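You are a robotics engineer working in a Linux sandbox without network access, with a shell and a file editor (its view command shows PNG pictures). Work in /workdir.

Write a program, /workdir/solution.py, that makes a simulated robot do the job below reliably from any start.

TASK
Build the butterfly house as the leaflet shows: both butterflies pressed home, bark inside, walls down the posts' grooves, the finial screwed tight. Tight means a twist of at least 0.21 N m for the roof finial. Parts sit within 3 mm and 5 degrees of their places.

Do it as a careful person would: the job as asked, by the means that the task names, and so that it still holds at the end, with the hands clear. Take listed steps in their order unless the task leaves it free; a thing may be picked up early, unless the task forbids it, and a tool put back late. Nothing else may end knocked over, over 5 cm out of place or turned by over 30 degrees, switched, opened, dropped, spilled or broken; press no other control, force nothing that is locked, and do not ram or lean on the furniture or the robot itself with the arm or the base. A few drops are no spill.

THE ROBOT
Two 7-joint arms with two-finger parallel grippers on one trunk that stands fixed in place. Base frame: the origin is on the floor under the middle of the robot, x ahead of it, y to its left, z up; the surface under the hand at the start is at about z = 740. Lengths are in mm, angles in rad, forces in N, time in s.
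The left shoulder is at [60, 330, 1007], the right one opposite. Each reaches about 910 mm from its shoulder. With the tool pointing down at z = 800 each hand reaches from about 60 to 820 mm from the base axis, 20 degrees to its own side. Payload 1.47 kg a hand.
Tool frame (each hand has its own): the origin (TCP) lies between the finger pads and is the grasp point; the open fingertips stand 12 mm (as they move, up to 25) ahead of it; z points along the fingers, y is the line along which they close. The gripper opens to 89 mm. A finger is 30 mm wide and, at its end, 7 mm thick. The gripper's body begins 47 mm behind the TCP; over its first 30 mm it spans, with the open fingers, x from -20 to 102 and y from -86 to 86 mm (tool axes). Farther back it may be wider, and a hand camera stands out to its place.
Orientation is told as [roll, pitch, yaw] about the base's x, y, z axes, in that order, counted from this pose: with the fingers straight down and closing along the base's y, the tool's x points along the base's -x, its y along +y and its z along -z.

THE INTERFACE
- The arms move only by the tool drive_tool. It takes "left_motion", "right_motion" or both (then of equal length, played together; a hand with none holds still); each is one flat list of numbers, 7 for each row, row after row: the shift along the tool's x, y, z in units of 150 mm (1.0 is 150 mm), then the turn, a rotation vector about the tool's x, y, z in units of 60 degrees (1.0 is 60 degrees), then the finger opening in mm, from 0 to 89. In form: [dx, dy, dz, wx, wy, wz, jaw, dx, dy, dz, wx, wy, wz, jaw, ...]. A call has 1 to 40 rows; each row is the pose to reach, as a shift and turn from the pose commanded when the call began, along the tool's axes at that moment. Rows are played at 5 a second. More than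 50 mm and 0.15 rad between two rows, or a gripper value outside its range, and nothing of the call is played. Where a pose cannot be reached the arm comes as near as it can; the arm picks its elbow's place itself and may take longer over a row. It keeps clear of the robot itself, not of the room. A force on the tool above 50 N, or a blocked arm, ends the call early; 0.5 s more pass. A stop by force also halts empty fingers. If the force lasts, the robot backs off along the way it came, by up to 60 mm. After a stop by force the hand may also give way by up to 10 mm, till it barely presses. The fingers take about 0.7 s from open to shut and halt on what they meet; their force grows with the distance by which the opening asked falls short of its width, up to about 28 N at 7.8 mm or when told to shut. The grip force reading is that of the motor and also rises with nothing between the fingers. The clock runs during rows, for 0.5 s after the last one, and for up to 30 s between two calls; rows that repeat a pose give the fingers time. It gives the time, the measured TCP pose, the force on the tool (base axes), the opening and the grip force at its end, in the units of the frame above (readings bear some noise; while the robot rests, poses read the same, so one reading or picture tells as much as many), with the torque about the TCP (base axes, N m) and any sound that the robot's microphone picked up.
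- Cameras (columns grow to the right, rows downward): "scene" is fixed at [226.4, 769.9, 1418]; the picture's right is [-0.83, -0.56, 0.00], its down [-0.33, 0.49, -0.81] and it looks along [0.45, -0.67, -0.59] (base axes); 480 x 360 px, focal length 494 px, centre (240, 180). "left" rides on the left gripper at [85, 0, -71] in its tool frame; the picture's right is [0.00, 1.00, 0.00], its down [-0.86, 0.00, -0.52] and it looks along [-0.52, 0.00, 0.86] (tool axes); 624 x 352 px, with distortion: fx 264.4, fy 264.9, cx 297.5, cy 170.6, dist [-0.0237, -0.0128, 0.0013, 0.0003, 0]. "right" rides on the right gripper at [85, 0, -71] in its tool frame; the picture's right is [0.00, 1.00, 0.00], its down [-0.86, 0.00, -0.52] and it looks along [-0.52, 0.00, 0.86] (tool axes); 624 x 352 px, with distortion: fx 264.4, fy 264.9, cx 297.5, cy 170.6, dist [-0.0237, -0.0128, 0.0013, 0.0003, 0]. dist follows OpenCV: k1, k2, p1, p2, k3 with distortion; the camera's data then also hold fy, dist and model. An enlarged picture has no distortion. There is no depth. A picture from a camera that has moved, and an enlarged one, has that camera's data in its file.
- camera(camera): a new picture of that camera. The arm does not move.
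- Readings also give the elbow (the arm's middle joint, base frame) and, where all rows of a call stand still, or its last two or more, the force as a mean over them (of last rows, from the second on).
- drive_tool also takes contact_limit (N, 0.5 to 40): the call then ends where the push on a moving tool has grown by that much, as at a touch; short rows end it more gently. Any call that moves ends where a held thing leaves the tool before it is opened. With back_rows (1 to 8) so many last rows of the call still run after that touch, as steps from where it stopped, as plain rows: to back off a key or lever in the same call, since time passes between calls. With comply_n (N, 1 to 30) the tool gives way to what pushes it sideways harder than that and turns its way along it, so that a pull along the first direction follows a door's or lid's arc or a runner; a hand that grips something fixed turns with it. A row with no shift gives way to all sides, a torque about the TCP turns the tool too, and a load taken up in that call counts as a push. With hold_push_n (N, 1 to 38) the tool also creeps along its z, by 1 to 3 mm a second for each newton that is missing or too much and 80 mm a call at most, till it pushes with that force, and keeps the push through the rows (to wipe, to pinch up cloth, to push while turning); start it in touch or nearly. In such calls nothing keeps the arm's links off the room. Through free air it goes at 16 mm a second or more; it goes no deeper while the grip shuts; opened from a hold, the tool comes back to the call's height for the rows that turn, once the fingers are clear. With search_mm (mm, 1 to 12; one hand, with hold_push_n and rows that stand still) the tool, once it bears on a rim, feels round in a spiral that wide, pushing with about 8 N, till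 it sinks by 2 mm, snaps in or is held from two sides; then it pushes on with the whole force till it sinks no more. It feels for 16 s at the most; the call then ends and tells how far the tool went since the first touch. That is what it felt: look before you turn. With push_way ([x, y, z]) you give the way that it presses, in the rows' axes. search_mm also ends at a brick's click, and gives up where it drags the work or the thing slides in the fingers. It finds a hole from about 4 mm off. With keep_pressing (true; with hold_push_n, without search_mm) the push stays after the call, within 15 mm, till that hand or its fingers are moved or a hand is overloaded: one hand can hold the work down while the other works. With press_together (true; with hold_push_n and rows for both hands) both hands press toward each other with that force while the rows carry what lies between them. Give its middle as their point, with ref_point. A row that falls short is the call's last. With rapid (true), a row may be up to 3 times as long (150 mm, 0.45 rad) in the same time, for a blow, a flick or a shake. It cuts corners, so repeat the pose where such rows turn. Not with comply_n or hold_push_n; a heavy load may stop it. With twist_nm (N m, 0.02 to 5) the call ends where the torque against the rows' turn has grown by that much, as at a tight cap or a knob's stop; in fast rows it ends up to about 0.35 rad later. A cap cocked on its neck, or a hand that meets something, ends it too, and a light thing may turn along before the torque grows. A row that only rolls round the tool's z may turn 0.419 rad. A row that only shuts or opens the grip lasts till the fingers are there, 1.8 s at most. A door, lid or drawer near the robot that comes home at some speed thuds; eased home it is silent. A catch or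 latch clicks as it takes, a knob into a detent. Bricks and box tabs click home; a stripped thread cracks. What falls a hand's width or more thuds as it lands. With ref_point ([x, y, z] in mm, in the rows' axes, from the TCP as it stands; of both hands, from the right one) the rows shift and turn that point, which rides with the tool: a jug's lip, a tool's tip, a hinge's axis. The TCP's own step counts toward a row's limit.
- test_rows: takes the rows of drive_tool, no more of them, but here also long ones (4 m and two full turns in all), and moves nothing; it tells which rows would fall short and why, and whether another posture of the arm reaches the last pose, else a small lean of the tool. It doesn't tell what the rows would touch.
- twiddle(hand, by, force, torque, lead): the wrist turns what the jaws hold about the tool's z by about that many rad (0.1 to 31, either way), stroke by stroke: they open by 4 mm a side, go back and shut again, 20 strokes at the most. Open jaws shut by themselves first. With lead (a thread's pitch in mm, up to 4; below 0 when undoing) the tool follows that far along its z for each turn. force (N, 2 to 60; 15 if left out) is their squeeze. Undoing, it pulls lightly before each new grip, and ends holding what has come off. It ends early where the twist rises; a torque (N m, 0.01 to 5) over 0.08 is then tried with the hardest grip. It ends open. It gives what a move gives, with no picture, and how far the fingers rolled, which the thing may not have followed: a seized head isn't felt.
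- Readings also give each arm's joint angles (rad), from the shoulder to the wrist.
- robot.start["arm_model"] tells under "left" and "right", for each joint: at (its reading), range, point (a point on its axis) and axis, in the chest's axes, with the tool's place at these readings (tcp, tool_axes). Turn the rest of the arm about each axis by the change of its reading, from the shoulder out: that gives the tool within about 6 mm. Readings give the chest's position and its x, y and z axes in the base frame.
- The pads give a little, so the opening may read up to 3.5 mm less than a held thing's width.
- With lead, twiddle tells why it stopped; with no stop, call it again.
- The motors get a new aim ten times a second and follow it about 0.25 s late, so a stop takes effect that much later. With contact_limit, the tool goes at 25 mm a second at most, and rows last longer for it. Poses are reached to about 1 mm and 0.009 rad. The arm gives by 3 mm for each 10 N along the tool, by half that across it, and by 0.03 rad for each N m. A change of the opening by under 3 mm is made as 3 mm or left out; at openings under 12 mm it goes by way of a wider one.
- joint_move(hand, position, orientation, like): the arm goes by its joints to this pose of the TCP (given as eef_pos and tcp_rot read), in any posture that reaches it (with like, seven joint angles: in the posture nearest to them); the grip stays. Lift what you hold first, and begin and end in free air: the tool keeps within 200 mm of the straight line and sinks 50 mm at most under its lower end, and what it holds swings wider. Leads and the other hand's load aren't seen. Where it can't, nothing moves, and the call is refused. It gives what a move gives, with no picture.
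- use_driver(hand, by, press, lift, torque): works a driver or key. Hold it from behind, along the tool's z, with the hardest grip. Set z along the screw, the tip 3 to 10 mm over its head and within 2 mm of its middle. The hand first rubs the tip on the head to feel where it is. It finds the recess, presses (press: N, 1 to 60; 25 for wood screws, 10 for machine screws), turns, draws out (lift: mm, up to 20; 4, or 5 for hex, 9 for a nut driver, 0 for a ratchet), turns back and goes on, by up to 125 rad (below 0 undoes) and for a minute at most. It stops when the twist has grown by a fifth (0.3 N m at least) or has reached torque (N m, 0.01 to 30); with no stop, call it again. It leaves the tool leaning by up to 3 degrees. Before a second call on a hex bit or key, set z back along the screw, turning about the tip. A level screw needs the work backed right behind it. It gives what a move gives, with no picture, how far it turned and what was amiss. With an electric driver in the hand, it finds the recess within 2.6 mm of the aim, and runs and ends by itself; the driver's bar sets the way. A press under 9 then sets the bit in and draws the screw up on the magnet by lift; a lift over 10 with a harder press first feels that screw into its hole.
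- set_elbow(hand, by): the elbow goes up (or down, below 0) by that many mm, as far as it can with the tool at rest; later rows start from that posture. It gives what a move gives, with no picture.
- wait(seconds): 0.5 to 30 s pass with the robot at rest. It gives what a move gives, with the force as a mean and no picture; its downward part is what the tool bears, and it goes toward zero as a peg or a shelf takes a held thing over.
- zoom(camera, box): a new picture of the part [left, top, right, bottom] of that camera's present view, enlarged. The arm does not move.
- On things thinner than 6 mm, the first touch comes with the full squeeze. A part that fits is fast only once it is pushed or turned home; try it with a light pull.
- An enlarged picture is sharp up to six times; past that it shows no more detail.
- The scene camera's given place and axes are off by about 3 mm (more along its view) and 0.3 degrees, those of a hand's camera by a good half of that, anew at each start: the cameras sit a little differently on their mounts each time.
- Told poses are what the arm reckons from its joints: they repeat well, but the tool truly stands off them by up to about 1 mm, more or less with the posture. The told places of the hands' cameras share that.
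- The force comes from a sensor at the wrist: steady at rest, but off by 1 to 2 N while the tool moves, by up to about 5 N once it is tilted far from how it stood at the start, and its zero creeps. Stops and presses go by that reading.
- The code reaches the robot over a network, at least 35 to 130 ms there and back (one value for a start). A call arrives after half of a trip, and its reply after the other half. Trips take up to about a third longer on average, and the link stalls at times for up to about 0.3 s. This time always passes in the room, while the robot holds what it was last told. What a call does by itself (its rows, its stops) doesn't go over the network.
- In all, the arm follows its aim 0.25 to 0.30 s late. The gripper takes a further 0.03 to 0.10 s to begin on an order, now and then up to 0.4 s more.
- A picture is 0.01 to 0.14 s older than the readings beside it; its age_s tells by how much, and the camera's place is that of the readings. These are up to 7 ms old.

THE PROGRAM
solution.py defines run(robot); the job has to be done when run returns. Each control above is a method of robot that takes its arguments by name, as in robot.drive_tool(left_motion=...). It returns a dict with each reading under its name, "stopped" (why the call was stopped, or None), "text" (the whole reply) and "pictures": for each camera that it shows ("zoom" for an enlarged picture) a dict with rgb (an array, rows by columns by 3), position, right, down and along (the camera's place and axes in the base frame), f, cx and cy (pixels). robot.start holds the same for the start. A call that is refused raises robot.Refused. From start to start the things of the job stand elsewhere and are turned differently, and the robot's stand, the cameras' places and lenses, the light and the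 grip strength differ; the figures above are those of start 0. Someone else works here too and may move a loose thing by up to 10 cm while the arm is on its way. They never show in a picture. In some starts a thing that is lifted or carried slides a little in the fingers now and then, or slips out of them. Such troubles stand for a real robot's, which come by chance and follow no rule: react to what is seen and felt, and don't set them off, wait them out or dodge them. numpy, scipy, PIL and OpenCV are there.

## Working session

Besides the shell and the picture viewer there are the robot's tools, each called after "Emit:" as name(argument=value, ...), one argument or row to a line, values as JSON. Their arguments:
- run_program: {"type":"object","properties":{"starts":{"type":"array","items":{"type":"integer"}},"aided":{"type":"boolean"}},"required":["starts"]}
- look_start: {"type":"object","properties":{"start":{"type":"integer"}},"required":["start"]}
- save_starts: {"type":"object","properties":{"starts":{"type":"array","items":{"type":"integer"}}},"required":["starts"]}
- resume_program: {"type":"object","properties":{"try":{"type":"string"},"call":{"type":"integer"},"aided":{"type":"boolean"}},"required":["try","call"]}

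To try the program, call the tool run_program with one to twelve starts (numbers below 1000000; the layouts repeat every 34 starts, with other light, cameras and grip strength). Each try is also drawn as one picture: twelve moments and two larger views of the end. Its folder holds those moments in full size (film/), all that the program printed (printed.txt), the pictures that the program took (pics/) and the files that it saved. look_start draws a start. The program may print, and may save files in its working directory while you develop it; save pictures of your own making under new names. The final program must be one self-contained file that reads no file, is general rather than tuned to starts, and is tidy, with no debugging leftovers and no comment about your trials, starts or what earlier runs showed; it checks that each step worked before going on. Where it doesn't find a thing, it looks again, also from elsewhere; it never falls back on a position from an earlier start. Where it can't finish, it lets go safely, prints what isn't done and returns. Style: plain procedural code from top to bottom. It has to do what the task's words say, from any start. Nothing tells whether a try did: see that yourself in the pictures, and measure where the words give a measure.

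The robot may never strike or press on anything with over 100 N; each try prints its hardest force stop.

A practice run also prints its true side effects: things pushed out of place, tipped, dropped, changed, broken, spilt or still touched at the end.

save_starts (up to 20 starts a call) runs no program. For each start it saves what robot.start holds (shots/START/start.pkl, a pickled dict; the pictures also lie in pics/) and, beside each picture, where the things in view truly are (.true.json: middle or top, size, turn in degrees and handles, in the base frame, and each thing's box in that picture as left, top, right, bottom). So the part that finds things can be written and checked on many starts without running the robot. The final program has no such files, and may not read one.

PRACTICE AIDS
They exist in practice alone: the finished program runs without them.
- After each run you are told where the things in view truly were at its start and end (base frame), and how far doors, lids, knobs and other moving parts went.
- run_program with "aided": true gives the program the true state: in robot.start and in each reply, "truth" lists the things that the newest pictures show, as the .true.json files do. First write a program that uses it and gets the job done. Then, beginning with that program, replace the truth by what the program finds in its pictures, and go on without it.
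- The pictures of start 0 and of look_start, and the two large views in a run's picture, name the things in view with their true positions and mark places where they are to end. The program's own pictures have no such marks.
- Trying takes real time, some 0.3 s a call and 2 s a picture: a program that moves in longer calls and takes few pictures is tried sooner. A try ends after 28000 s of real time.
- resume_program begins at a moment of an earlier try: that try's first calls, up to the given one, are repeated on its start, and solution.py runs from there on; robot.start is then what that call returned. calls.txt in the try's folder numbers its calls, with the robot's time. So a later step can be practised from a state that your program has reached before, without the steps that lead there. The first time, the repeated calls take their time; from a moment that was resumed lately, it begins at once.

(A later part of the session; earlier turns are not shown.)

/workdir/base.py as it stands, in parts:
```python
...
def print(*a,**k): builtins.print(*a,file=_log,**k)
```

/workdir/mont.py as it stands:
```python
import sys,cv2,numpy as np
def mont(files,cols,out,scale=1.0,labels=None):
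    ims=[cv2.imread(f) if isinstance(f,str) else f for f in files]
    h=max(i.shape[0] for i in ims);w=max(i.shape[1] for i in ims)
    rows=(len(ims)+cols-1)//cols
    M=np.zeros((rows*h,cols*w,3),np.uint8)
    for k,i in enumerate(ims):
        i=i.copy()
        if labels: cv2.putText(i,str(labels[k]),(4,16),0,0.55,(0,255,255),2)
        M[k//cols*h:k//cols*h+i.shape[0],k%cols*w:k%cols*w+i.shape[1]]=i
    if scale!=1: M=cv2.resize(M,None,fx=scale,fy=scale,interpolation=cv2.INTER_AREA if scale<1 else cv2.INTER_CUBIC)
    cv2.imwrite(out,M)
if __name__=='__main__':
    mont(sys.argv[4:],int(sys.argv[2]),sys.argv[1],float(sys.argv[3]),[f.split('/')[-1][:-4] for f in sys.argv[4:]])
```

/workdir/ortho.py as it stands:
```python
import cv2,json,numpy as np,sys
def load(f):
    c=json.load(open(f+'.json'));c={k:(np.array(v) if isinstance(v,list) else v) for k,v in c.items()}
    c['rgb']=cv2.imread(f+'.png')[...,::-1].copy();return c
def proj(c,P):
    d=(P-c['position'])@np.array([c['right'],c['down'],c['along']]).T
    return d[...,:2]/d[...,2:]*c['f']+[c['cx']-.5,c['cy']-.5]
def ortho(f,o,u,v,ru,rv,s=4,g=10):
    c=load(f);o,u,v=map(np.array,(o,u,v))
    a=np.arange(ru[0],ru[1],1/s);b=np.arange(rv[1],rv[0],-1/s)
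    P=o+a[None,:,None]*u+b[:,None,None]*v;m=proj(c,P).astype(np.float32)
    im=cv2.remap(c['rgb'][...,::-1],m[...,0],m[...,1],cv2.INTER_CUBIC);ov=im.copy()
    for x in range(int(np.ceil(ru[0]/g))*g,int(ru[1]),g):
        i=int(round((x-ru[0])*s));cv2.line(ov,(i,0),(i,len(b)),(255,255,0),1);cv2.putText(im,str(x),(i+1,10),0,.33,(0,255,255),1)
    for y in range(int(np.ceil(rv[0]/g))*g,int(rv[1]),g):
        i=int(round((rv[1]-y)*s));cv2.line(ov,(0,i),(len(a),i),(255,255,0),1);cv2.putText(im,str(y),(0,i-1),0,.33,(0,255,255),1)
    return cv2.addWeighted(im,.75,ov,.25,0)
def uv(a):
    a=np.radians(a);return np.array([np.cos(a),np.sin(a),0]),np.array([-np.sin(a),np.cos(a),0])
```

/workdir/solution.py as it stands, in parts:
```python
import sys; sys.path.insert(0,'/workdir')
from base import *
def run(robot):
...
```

View /workdir/tmp/a.png

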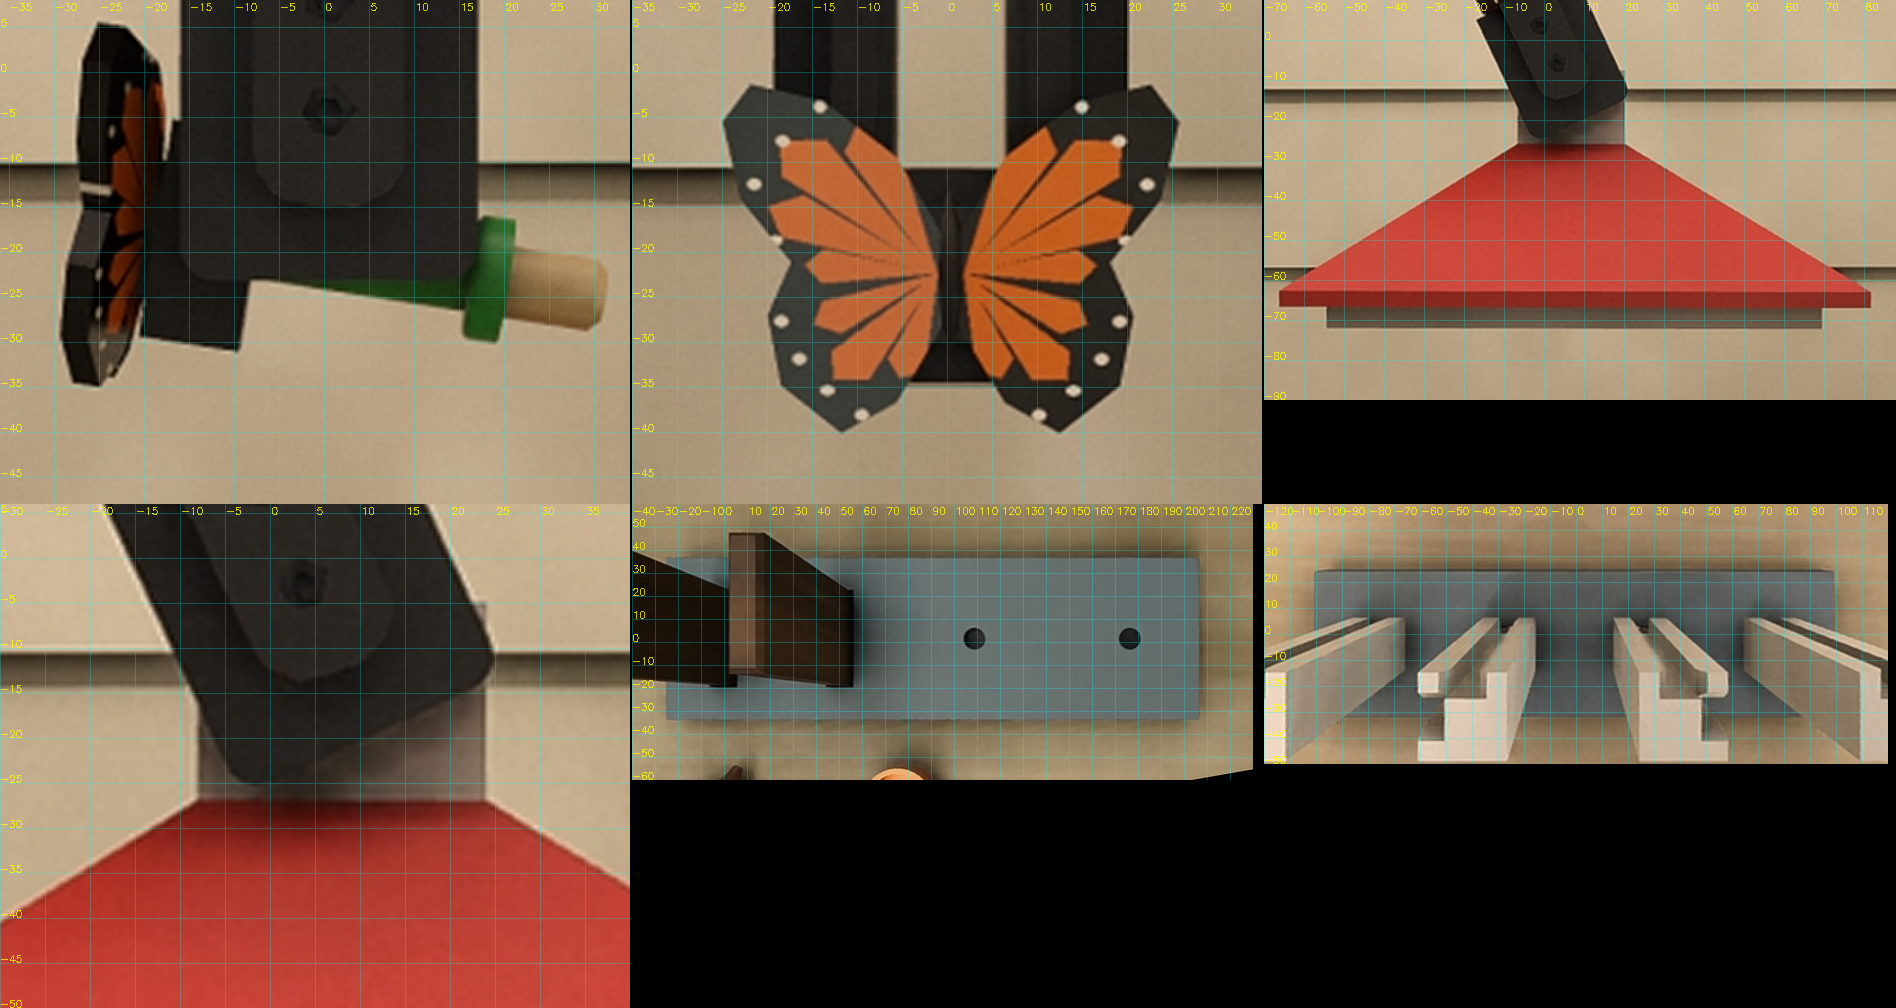

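```bash
mkdir -p /workdir/src; cd /workdir; cat > src/a_shapes.py <<'E'
"""Builds the butterfly house that the leaflet shows.

Lengths are in mm. A pose is a 4 x 4 matrix. Every thing is modelled by convex solids; the same
models serve to find it in pictures and to keep the arms clear of it.
"""
import itertools

import cv2
import numpy as np
from scipy.spatial import ConvexHull
from scipy.spatial.transform import Rotation

DEG = np.pi / 180
X, Y, Z = np.eye(3)
HANDS = ("left", "right")
RNG = np.random.default_rng(0)


# ---------------------------------------------------------------- poses

def pose(place=(0, 0, 0), turn=None):
    T = np.eye(4)
    T[:3, 3] = place
    if turn is not None:
        T[:3, :3] = turn
    return T


def rot(vector):
    return Rotation.from_rotvec(vector).as_matrix()


def rotvec(R):
    return Rotation.from_matrix(R[:3, :3]).as_rotvec()


def yawed(degrees, place=(0, 0, 0)):
    return pose(place, rot(Z * degrees * DEG))


def inv(T):
    return pose(-T[:3, :3].T @ T[:3, 3], T[:3, :3].T)


def at(T, points):
    return np.asarray(points, float) @ T[:3, :3].T + T[:3, 3]


def shifted(T, by):
    return pose(T[:3, 3] + by, T[:3, :3])


def turned(T, vector, about):
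    R = rot(vector)
    return pose(about - R @ about, R) @ T


def norm(v):
    return np.linalg.norm(v, axis=-1)


def unit(v):
    return v / np.maximum(norm(v), 1e-9)[..., None]


def apart(A, B):
    """Distance and angle (degrees) between two poses."""
    return norm(A[:3, 3] - B[:3, 3]), norm(rotvec(inv(A) @ B)) / DEG


# ---------------------------------------------------------------- shapes

def solid(points, colour=None):
    """A convex solid: its face planes, triangles and creases."""
    points = np.array(points, float)
    hull = ConvexHull(points)
    normals = hull.equations[:, :3]
    creases = [(*points[np.delete(hull.simplices[i], k)], normals[i], normals[j])
               for i, others in enumerate(hull.neighbors) for k, j in enumerate(others)
               if i < j and normals[i] @ normals[j] < 0.99999]
    first = np.unique(hull.equations.round(4) + 0.0, axis=0, return_index=True)[1]
    return dict(points=points, colour=colour, planes=hull.equations[first], normals=normals,
                triangles=points[hull.simplices], creases=creases, low=points.min(0), high=points.max(0))


def box(xs, ys, zs, colour=None):
    return solid(list(itertools.product(xs, ys, zs)), colour)


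def taper(levels, colour=None, centre=(0, 0)):
    """A stack of rectangles, each given as (z, half length, half width)."""
    return solid([(centre[0] + i * a, centre[1] + j * b, z)
                  for z, a, b in levels for i in (-1, 1) for j in (-1, 1)], colour)


def lathe(levels, colour=None, centre=(0, 0), sides=24):
    """A stack of circles, each given as (z, radius)."""
    angles = np.arange(sides) * 2 * np.pi / sides
    grow = 1 / np.cos(np.pi / sides / 1.25)
    return solid([(centre[0] + grow * r * np.cos(a), centre[1] + grow * r * np.sin(a), z)
                  for z, r in levels for a in angles], colour)


def outside(piece, points):
    """How far points lie outside a solid (below zero: inside)."""
    return (points @ piece["planes"][:, :3].T + piece["planes"][:, 3]).max(-1)


def filled(solids, cuts, points):
    full = np.any([outside(s, points) < 0 for s in solids], axis=0)
    return full & ~np.any([outside(c, points) < 0.01 for c in cuts], axis=0) if cuts else full


def shape(solids, cuts=(), step=1.0):
    """A thing's model: solids less cuts, with points along its edges and points on its skin."""
    rows = []
    for piece in list(solids) + list(cuts):
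        for a, b, n1, n2 in piece["creases"]:
            count = max(1, round(norm(b - a) / step))
            rows += [(a + (b - a) * (k + 0.5) / count, (b - a) / count, n1, n2) for k in range(count)]
    point, along, n1, n2 = np.array(rows).transpose(1, 0, 2)
    angles = (np.arange(16) + 0.37) * np.pi / 8
    ring = n1[:, None] * np.cos(angles)[:, None] + np.cross(unit(along), n1)[:, None] * np.sin(angles)[:, None]
    share = filled(solids, cuts, point[:, None] + 0.2 * ring).mean(1)
    smooth = (n1 * n2).sum(1) > np.cos(24 * DEG)
    keep = (share > 0) & (share < 1) & (smooth | (share != 0.5))
    triangles = np.concatenate([s["triangles"] for s in solids])
    areas = norm(np.cross(triangles[:, 1] - triangles[:, 0], triangles[:, 2] - triangles[:, 0])) / 2
    pick = RNG.choice(len(areas), 1500, p=areas / areas.sum())
    skin = (triangles[pick] * RNG.dirichlet([1, 1, 1], len(pick))[..., None]).sum(1)
    normal = np.concatenate([s["normals"] for s in solids])[pick]
    colour = np.array([s["colour"] for s in solids for _ in s["triangles"]])[pick]
    bare = filled(solids, cuts, skin - 0.1 * normal) & ~filled(solids, (), skin + 0.1 * normal)
    corners = np.concatenate([s["points"] for s in solids])
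    return dict(solids=solids, edge=point[keep], along=along[keep], n1=n1[keep], n2=n2[keep], smooth=smooth[keep],
                skin=skin[bare], normal=normal[bare], colour=colour[bare], area=areas.sum() * bare.mean(),
                corners=corners, middle=(corners.min(0) + corners.max(0)) / 2, size=norm(np.ptp(corners, axis=0)))


def slot(x, y, length, width, zs):
    return box((x - length / 2, x + length / 2), (y - width / 2, y + width / 2), zs)


def floor_shape():
    cuts = [slot(x, y, 12.6, 12.6, (8, 20)) for x in (-45, 45) for y in (-45, 45)]
    cuts += [slot(x, 0, 11, 41, (10, 20)) for x in (-19, 19)]
    cuts += [lathe([(8, r), (20, r)], centre=c) for r, c in ((15.5, (0, -98)), (4.2, (-52, -108)), (4.2, (52, -108)))]
    return shape([box((-72, 72), (-132, 66), (0, 20), "cedar"), lathe([(20, 3), (244, 3)], "cedar", sides=16)], cuts)


def post_shape():
    grooves = [[(x, y * w, z) for x in (4, 10) for y in (-1, 1) for z, w in levels]
               for levels in (((11, 3.5), (155, 3.5)), ((155, 3.5), (161, 5.4)))]
    cuts = [solid(np.array(g)[:, order]) for g in grooves for order in ([0, 1, 2], [1, 0, 2])]
    return shape([taper([(11, 10, 10), (161, 10, 10)], "ivory"),
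                  taper([(0, 3.5, 3.5), (3, 6, 6), (11, 6, 6)], "ivory")], cuts)


def wall_shape(colour, openings):
    cuts = [solid([(x + 4 * np.cos(a), y, 78 + (half - 4) * np.sign(np.sin(a)) + 4 * np.sin(a))
                   for a in np.arange(7.5, 360, 15) * DEG for y in (-3, 3)]) for x, half in openings]
    return shape([taper([(0, 38, 2), (3, 40, 3), (146, 40, 3), (149, 38, 2)], colour)], cuts)


def butterfly_shape(colour):
    fore = [(2, 0), (18, 1), (24.8, 16), (22, 20), (10, 15.5), (5, 11)]
    hind = [(2, 0), (18, 1), (20, -5), (18.5, -12.3), (12.2, -17), (4.5, -12)]
    wings = [solid([(side * x, y, z + 0.26 * x) for x, y in outline for z in (49.6, 52.8)], colour)
             for outline in (fore, hind) for side in (-1, 1)]
    return shape([lathe([(0, 3), (1.2, 4), (11, 4)], "pine", sides=16), lathe([(11, 7), (15, 7)], "green", sides=16),
                  lathe([(15, 4), (40, 4)], "green", sides=16), box((-7, 7), (-12, 12), (40, 51), "black")] + wings,
                 step=0.6)


def rack_shape(length, width, height, cuts):
    return shape([taper([(0, length / 2, width / 2), (height, length / 2, width / 2)], "slate")], cuts)


POST_SEATS = (-75, -25, 25, 75)
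WALL_SEATS = ((-52, -50), (52, -50), (-52, 50), (52, 50))
BARK_SEATS = (-91, -41)
STEM_SEATS = (19, 87)
SHAPES = {
    "floor": floor_shape(),
    "post": post_shape(),
    "back wall": wall_shape("pink", []),
    "side wall": wall_shape("teal", [(0, 38)]),
    "front wall": wall_shape("yellow", [(-21, 32), (0, 46), (21, 32)]),
    "bark": shape([taper([(0, 18.5, 3.5), (2.5, 20, 5), (122.5, 20, 5), (125, 18.5, 3.5)], "bark")]),
    "roof": shape([taper([(6, 74, 74), (10, 74, 74), (47, 16, 16)], "red"), taper([(47, 16, 16), (69, 16, 16)], "ivory"),
                   taper([(0, 64, 64), (6, 64, 64)], "ivory")], [slot(0, 0, 7.4, 7.4, (47, 69))]),
    "cup": shape([lathe([(0, 15), (28, 15)], "copper", sides=32)], [lathe([(4, 12.5), (28, 12.5)], sides=32)], 0.6),
    "finial": shape([lathe([(0, 14.3), (20, 14.3), (33, 3.8)], "walnut", sides=32),
                     lathe([(33, 3.8), (40, 2)], "walnut", sides=16)], [lathe([(0, 3.5), (12, 3.5)])], 0.6),
    "orange butterfly": butterfly_shape("orange"),
    "blue butterfly": butterfly_shape("blue"),
    "post rack": rack_shape(200, 56, 20, [slot(x, 0, 13, 13, (8, 20)) for x in POST_SEATS]),
    "wall rack": rack_shape(216, 140, 20, [slot(x, y, 82, 7, (6, 20)) for x, y in WALL_SEATS]),
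    "bark rack": rack_shape(232, 70, 18, [slot(x, 0, 11.5, 41.5, (8, 18)) for x in BARK_SEATS]
                            + [lathe([(6, 4.7), (18, 4.7)], centre=(x, 0)) for x in STEM_SEATS]),
}


def tip_reach(gap):
    """How far the fingertips stand ahead of the TCP at this opening."""
    return np.sqrt(52 ** 2 - (gap / 2 - 9) ** 2) - 26.5


def finger_solids(gap):
    """Pads, their backs and the linkage, in the tool's frame."""
    half, tip = gap / 2, tip_reach(gap)
    elbow = [np.interp(gap, (0, 10, 30, 60, 89), v) for v in ((52, 57.5, 66, 77.5, 86), (-39.5, -42, -49, -58, -71))]
    pieces = [[(x, half + y, tip + z) for x, z in ((-16, -42), (16, -42), (-16, -3), (16, -3), (-13, 0), (13, 0))
               for y in (0, 6.6)],
              [(x, half + y, tip + z) for x, z in ((-8.5, -42), (8.5, -42), (-8.5, -15), (8.5, -15), (-4, -10.3), (4, -10.3))
               for y in (6.6, 13.4)],
              [(x, y, z) for x in (-15, 15) for y, z in ((half + 2, tip - 42), (half + 16, tip - 42), (10, -55), (40, -55))],
              [(x, y, z) for x in (-8, 8) for y, z in ((half + 16, tip - 42), (elbow[0], elbow[1] + 4),
                                                       (elbow[0], elbow[1] - 4), (40, elbow[1] - 26))]]
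    return [solid(np.array(p) * (1, side, 1), "black") for p in pieces for side in (-1, 1)]
E
cat > src/c_fit.py <<'E'


# ---------------------------------------------------------------- fitting a model to the edges in pictures

def project(view, points):
    """Pixels and depths of points."""
    d = at(view["from base"], points)
    depth = np.maximum(d[..., 2], 1.0)
    return d[..., :2] / depth[..., None] * view["f"] + view["centre"], d[..., 2]


def in_picture(view, pixels, border=0):
    height, width = view["rgb"].shape[:2]
    return (pixels >= border).all(-1) & (pixels[..., 0] <= width - 1 - border) & (pixels[..., 1] <= height - 1 - border)


def hidden(points, eye, blockers):
    """Which points have a solid between them and the eye. A blocker is (solids, pose, how far it is widened)."""
    covered = np.zeros(len(points), bool)
    for solids, T, widen in blockers:
        start, end = at(inv(T), points), at(inv(T), eye)
        way = end - start
        for piece in solids:
            middle = (piece["low"] + piece["high"]) / 2
            nearest = np.clip(((middle - start) * way).sum(1) / (way * way).sum(1), 0, 1)
            near = ~covered & (norm(start + nearest[:, None] * way - middle) < norm(piece["high"] - middle) + widen + 1)
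            if near.any():
                planes = piece["planes"]
                offset = start[near] @ planes[:, :3].T + planes[:, 3] - widen
                rate = way[near] @ planes[:, :3].T
                t = -offset / np.where(np.abs(rate) < 1e-9, 1e-9, rate)
                enter, leave = np.where(rate <= -1e-9, t, 0).max(1), np.where(rate > -1e-9, t, 1).min(1)
                covered[near] = np.maximum(enter, 0) < np.minimum(leave, 1)
    return covered


def visible_edges(model, T, view, blockers, most=350):
    """Edge points that a view should show: their places, pixels, normals in the picture and lengths in pixels."""
    eye = view["eye"]
    sight = at(inv(T), eye) - model["edge"]
    outline = ((sight * model["n1"]).sum(1) > 0) != ((sight * model["n2"]).sum(1) > 0)
    use = outline | ~model["smooth"]
    points = at(T, model["edge"][use])
    pixels, depth = project(view, points)
    along = project(view, at(T, (model["edge"] + model["along"])[use]))[0] - pixels
    length = norm(along) * ((depth > 30) & in_picture(view, pixels, 4))
    spacing = max(3.0, length.sum() / (2 * most))
    count = np.diff(np.floor(np.cumsum(np.r_[0, length]) / spacing))
    index = np.flatnonzero(count)
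    index = index[~hidden(points[index], eye, [(model["solids"], T, -0.12)] + blockers)]
    return points[index], pixels[index], unit(along[index]) @ np.array([[0, 1], [-1, 0]]), count[index] * spacing


def pixel_rates(view, points, normals, about):
    """How far each point moves along its normal in the picture for a shift and a turn about a point."""
    d = at(view["from base"], points)
    rate = np.c_[normals, -(normals * d[:, :2]).sum(1) / d[:, 2]] * (view["f"] / d[:, 2:]) @ view["from base"][:3, :3]
    return np.c_[rate, np.cross(points - about, rate)]


def edge_peaks(view, pixels, normals, reach):
    """The changes of colour met along each normal: their offsets in pixels and their strengths (0 to 1)."""
    offsets = np.arange(-reach - 2, reach + 3, dtype=float)
    line = pixels[:, None] + offsets[:, None] * normals[:, None]
    across = (normals @ np.array([[0, 1], [-1, 0]]))[:, None]
    profile = sum(cv2.remap(view["smooth"], (line + k * across).astype(np.float32), None, cv2.INTER_LINEAR,
                            borderMode=cv2.BORDER_REPLICATE) for k in (-1.5, 0, 1.5)) / 3
    slope = norm(profile[:, 2:] - profile[:, :-2]) / 2
    before, here, after = slope[:, :-2], slope[:, 1:-1], slope[:, 2:]
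    contrast = here / (1.5 + 0.018 * profile[:, 2:-2].mean(-1))
    strength = contrast ** 2 / (1 + contrast ** 2) * ((here > before) & (here >= after))
    for k in (2, 3):
        wider = np.pad(here, ((0, 0), (k, k)))
        strength *= here > 0.3 * np.maximum(wider[:, :-2 * k], wider[:, 2 * k:])
    where = offsets[2:-2] + 0.5 * (after - before) / np.maximum(2 * here - before - after, 1e-6) * (strength > 0)
    best = np.argsort(-strength, axis=1)[:, :min(8, reach + 1)]
    return np.take_along_axis(where, best, 1), np.take_along_axis(strength, best, 1)


def doubt(shift, tilt, yaw, height=None):
    """Standard errors of a pose in the base's axes (mm and degrees), as a matrix."""
    return np.diag([shift, shift, shift if height is None else height, tilt * DEG, tilt * DEG, yaw * DEG])


def search_edges(rates, where, strength, weight, start, spread):
    """A random search, narrowing down, for the step that brings the most edge points onto peaks."""
    centre, root = start, np.eye(len(start)) * spread
    reach = int(np.abs(where).max()) + 2
    grid = np.arange(-reach, reach + 0.1, 0.5)
    rows = np.arange(len(rates))[:, None]
    for _ in range(7):
        blur = np.clip(0.35 * np.median(norm(rates @ root)), 1.2, 6)
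        table = (strength[..., None] * np.exp(-0.5 * ((where[..., None] - grid) / blur) ** 2)).max(1)
        table = (table - table.mean(1, keepdims=True) * min(1, reach / blur / 8)) * weight[:, None]
        tries = centre + RNG.normal(size=(700, len(start))) @ root.T
        tries[0] = centre
        cell = np.clip(np.rint((rates @ (tries - start).T + reach) * 2).astype(int), 0, len(grid) - 1)
        score = table[rows, cell].sum(0) / weight.sum() - 0.004 * (tries ** 2).sum(1)
        elite = tries[np.argsort(-score)[:40]]
        centre = elite[:10].mean(0)
        root = np.linalg.cholesky((elite - centre).T @ (elite - centre) / 40 + 1e-8 * np.eye(len(start)))
    return centre


def fit_edges(model, T0, errors, views, blockers, about=None, searches=1):
    """The pose near T0, within its standard errors, at which the model's edges lie on those in the views.

    Views from other arm postures than the last one's get a small shift of their own. Returns the pose, the share
    of the edges found, and the standard errors that remain."""
    about = at(T0, model["middle"]) if about is None else about
    stands = [s for s in dict.fromkeys(v["stand"] for v in views) if s != views[-1]["stand"]]
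    state = np.zeros(6 + 3 * len(stands))
    result = dict(pose=T0, match=0.0, errors=errors, about=about, length=0.0)
    stages = [1.0, 0.5][:searches] + [None, None]
    for number, spread in enumerate(stages):
        step = errors @ state[:6]
        T = shifted(turned(T0, step[3:], about), step[:3])
        rates, where, strength, weight = [], [], [], []
        for view in views:
            own = slice(6 + 3 * stands.index(view["stand"]), 9 + 3 * stands.index(view["stand"])) \
                if view["stand"] in stands else None
            nudge = 0.8 * state[own] if own else np.zeros(3)
            points, pixels, normals, length = visible_edges(model, shifted(T, nudge), view, blockers + view["blockers"])
            if len(points) < 5:
                continue
            rate = pixel_rates(view, points, normals, about + step[:3])
            full = np.zeros((len(points), len(state)))
            full[:, :6] = rate @ errors
            if own:
                full[:, own] = 0.8 * rate[:, :3]
            reach = int(np.clip(2.5 * spread * np.percentile(norm(full), 80), 7, 70)) if spread else 7
            peaks = edge_peaks(view, pixels, normals, reach)
            for store, value in zip((rates, where, strength, weight), (full, *peaks, length)):
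                store.append(value)
        if not rates:
            return result
        rates, where, strength, weight = map(np.concatenate, (rates, where, strength, weight))
        start = state
        if spread:
            few = slice(None, None, 1 + len(rates) // 400)
            state = search_edges(rates[few], where[few], strength[few], weight[few], start, spread)
        for blur in (2.0, 1.5, 1.2, 1.0, 1.0) if number < len(stages) - 1 else (1.0, 0.8, 0.7, 0.7):
            miss = where - (rates @ (state - start))[:, None]
            likely = strength * np.exp(-0.5 * (miss / blur) ** 2)
            best = likely.argmax(1)[:, None]
            miss, likely = np.take_along_axis(miss, best, 1)[:, 0], likely.max(1)
            trust = likely * weight / 12
            information = (rates * trust[:, None]).T @ rates + np.eye(len(state))
            state = state + np.linalg.solve(information, rates.T @ (trust * miss) - state)
    step = errors @ state[:6]
    found = (strength * np.exp(-0.5 * ((where - (rates @ (state - start))[:, None]) / 1.2) ** 2)).max(1)
    left = errors @ np.linalg.cholesky(np.linalg.inv(information)[:6, :6])
    return dict(pose=shifted(turned(T0, step[3:], about), step[:3]), match=found @ weight / weight.sum(),
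                errors=left, about=about + step[:3], length=weight.sum())


def error_at(fit, point):
    """The standard error of a fit at a point, along the base's axes."""
    return norm(fit["errors"][:3] + np.cross(fit["errors"][3:].T, point - fit["about"]).T)


def make_view(picture, stand, correction=(0, 0, 0)):
    """A picture with its camera's pose; the correction is a shift of the camera along its own axes."""
    axes = np.array([picture["right"], picture["down"], picture["along"]], float).T
    axes = Rotation.from_matrix(axes).as_matrix()
    eye = picture["position"] + axes @ correction
    rgb = np.asarray(picture["rgb"])
    return dict(rgb=rgb, smooth=cv2.GaussianBlur(rgb.astype(np.float32), (0, 0), 0.7), f=picture["f"], stand=stand,
                centre=np.array([picture["cx"], picture["cy"]]) - 0.5, eye=eye, blockers=[],
                **{"from base": inv(pose(eye, axes))})
E
cat > dev.py <<'E'
import sys,os,json,time
sys.path.insert(0,'/workdir')
import glob as _g
for _f in sorted(_g.glob('/workdir/src/*.py')): exec(compile(open(_f).read(),_f,'exec'))
from ortho import load
from mont import mont
np.set_printoptions(precision=2,suppress=True,linewidth=170)
def V(f,corr=(0,0,0)):
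    c=load(f);return make_view(c,tuple(np.round(c['position']/3)),corr)
def draw(view,items,blockers=[],scale=1,im=None):
    im=cv2.resize(view['rgb'][...,::-1],None,fx=scale,fy=scale,interpolation=cv2.INTER_CUBIC) if im is None else im
    for model,T in items:
        p,px,n,l=visible_edges(model,T,view,blockers+view['blockers'],most=900)
        if not len(p): continue
        w,s=edge_peaks(view,px,n,7);ok=(s*np.exp(-.5*(w/1.2)**2)).max(1)>.3
        for q,o in zip(px,ok): cv2.circle(im,tuple(np.rint(((q+.5)*scale-.5)*8).astype(int)),5,(0,255,0) if o else (255,0,255),-1,cv2.LINE_AA,3)
    return im
def ypr(T):
    return np.r_[T[:3,3],Rotation.from_matrix(T[:3,:3]).as_euler('ZYX')/DEG]
E
cat > t1.py <<'E'
t=__import__('time').time()
from dev import *
print('load',time.time()-t,{k:len(v['edge']) for k,v in SHAPES.items()})
P='runs/006_start0/pics/%03d_zoom'
ims=[]
def go(kind,T,pics,e=doubt(3,1,2),show=None):
    vs=[V(P%i) for i in pics];t=time.time()
    r=fit_edges(SHAPES[kind],T,e,vs,[],searches=2)
    print(kind,ypr(r['pose']),'match %.2f'%r['match'],error_at(r,r['about']),'%.2fs'%(time.time()-t))
    for i in show or [0]: ims.append(draw(vs[i],[(SHAPES[kind],r['pose'])]))
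    return r['pose']
T=yawed(115,(570,90,740))@pose((0,33,0))
for p in([5,6],[11],[18,19,20,21,22],[43,44]): go('floor',T,p,show=[-1] if p[0]==18 else [0]);
ims=ims[2:]
go('post',yawed(-176,(538,321,749)),[27,24])
go('post rack',yawed(94,(536,346,740)),[32,24])
go('bark rack',yawed(-90,(510,-156,740)),[46,43])
go('bark',yawed(0,(510,-115,748)),[44])
go('wall rack',yawed(-112,(762.5,362,740)),[35,37])
go('front wall',yawed(-112,(697,332,746)),[36,37,35],doubt(3,2,2),[0,1])
go('side wall',yawed(-112,(735,429,746)),[38,35],doubt(3,2,2))
go('roof',yawed(-22,(773,-149,740)),[59,58])
go('cup',yawed(0,(440,-141,740)),[53],doubt(3,.1,.1,.5))
go('finial',pose((436,-60,754),rot(Z*-90*DEG)@rot(X*92*DEG))@pose((0,0,-20)),[55],doubt(3,1,15,.5)) if 0 else go('finial',pose((436,-60,754),rot(Z*65*DEG)@rot(X*92*DEG))@pose((0,0,-20)),[55],doubt(3,1,15,.5))
go('orange butterfly',pose((624,-358,752),rot(Z*-104*DEG)@rot(X*80*DEG))@pose((0,-2,-29.5)),[48],doubt(3,2,3,.5))
go('blue butterfly',pose((510,-359,752),rot(Z*-152*DEG)@rot(X*80*DEG))@pose((0,-2,-29.5)),[51],doubt(3,2,3,.5))
mont(ims,3,'tmp/a.png')
E
python3 t1.py
```

```text
load 1.052342414855957 {'floor': 7320, 'post': 2219, 'back wall': 1268, 'side wall': 1732, 'front wall': 2628, 'bark': 880, 'roof': 3224, 'cup': 3360, 'finial': 3124, 'orange butterfly': 2482, 'blue butterfly': 2482, 'post rack': 1712, 'wall rack': 3152, 'bark rack': 2464}
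floor [542.44  73.45 739.24 114.87   0.36  -0.06] match 0.89 [0.07 0.08 0.2 ] 0.07s
floor [543.21  75.07 739.14 114.81   0.15  -0.43] match 0.93 [0.14 0.1  0.34] 0.05s
floor [540.65  72.71 739.66 114.88   0.64   0.34] match 0.93 [0.07 0.18 0.1 ] 0.12s
floor [542.44  75.81 741.72 114.68  -0.19  -0.41] match 0.94 [0.14 0.34 0.51] 0.06s
post [ 541.21  320.42  750.6  -176.03    0.3     0.13] match 0.92 [0.06 0.04 0.34] 0.06s
post rack [539.66 345.27 740.79  94.03   0.11  -0.2 ] match 0.68 [0.1  0.21 0.54] 0.05s
bark rack [ 512.84 -155.7   739.56  -89.93    0.45    0.76] match 0.75 [0.13 0.17 0.55] 0.05s
bark [ 511.01 -114.6   748.71    0.03    0.2     0.43] match 0.91 [0.14 0.09 1.21] 0.04s
wall rack [ 770.7   361.46  739.48 -111.17    0.25    0.81] match 0.63 [0.33 0.36 0.61] 0.06s
front wall [ 700.52  331.1   749.13 -111.62   -0.1     1.83] match 0.72 [0.18 0.12 0.26] 0.08s
side wall [ 736.4   427.57  748.51 -111.49   -0.25    1.03] match 0.81 [0.37 0.09 0.33] 0.06s
roof [ 773.34 -148.89  742.15  -21.39   -0.47    0.35] match 0.89 [0.12 0.03 0.16] 0.07s
cup [ 440.98 -141.28  740.62    0.     -0.03    0.  ] match 0.68 [0.05 0.04 0.37] 0.07s
finial [419.17 -52.11 754.75  64.51  -0.21  91.22] match 0.71 [0.05 0.04 0.4 ] 0.08s
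orange butterfly [ 653.42 -365.03  745.31 -103.63   -0.64   79.89] match 0.70 [0.04 0.03 0.36] 0.05s
blue butterfly [ 525.51 -384.72  745.05 -151.72    0.06   80.43] match 0.59 [0.05 0.03 0.35] 0.05s
```

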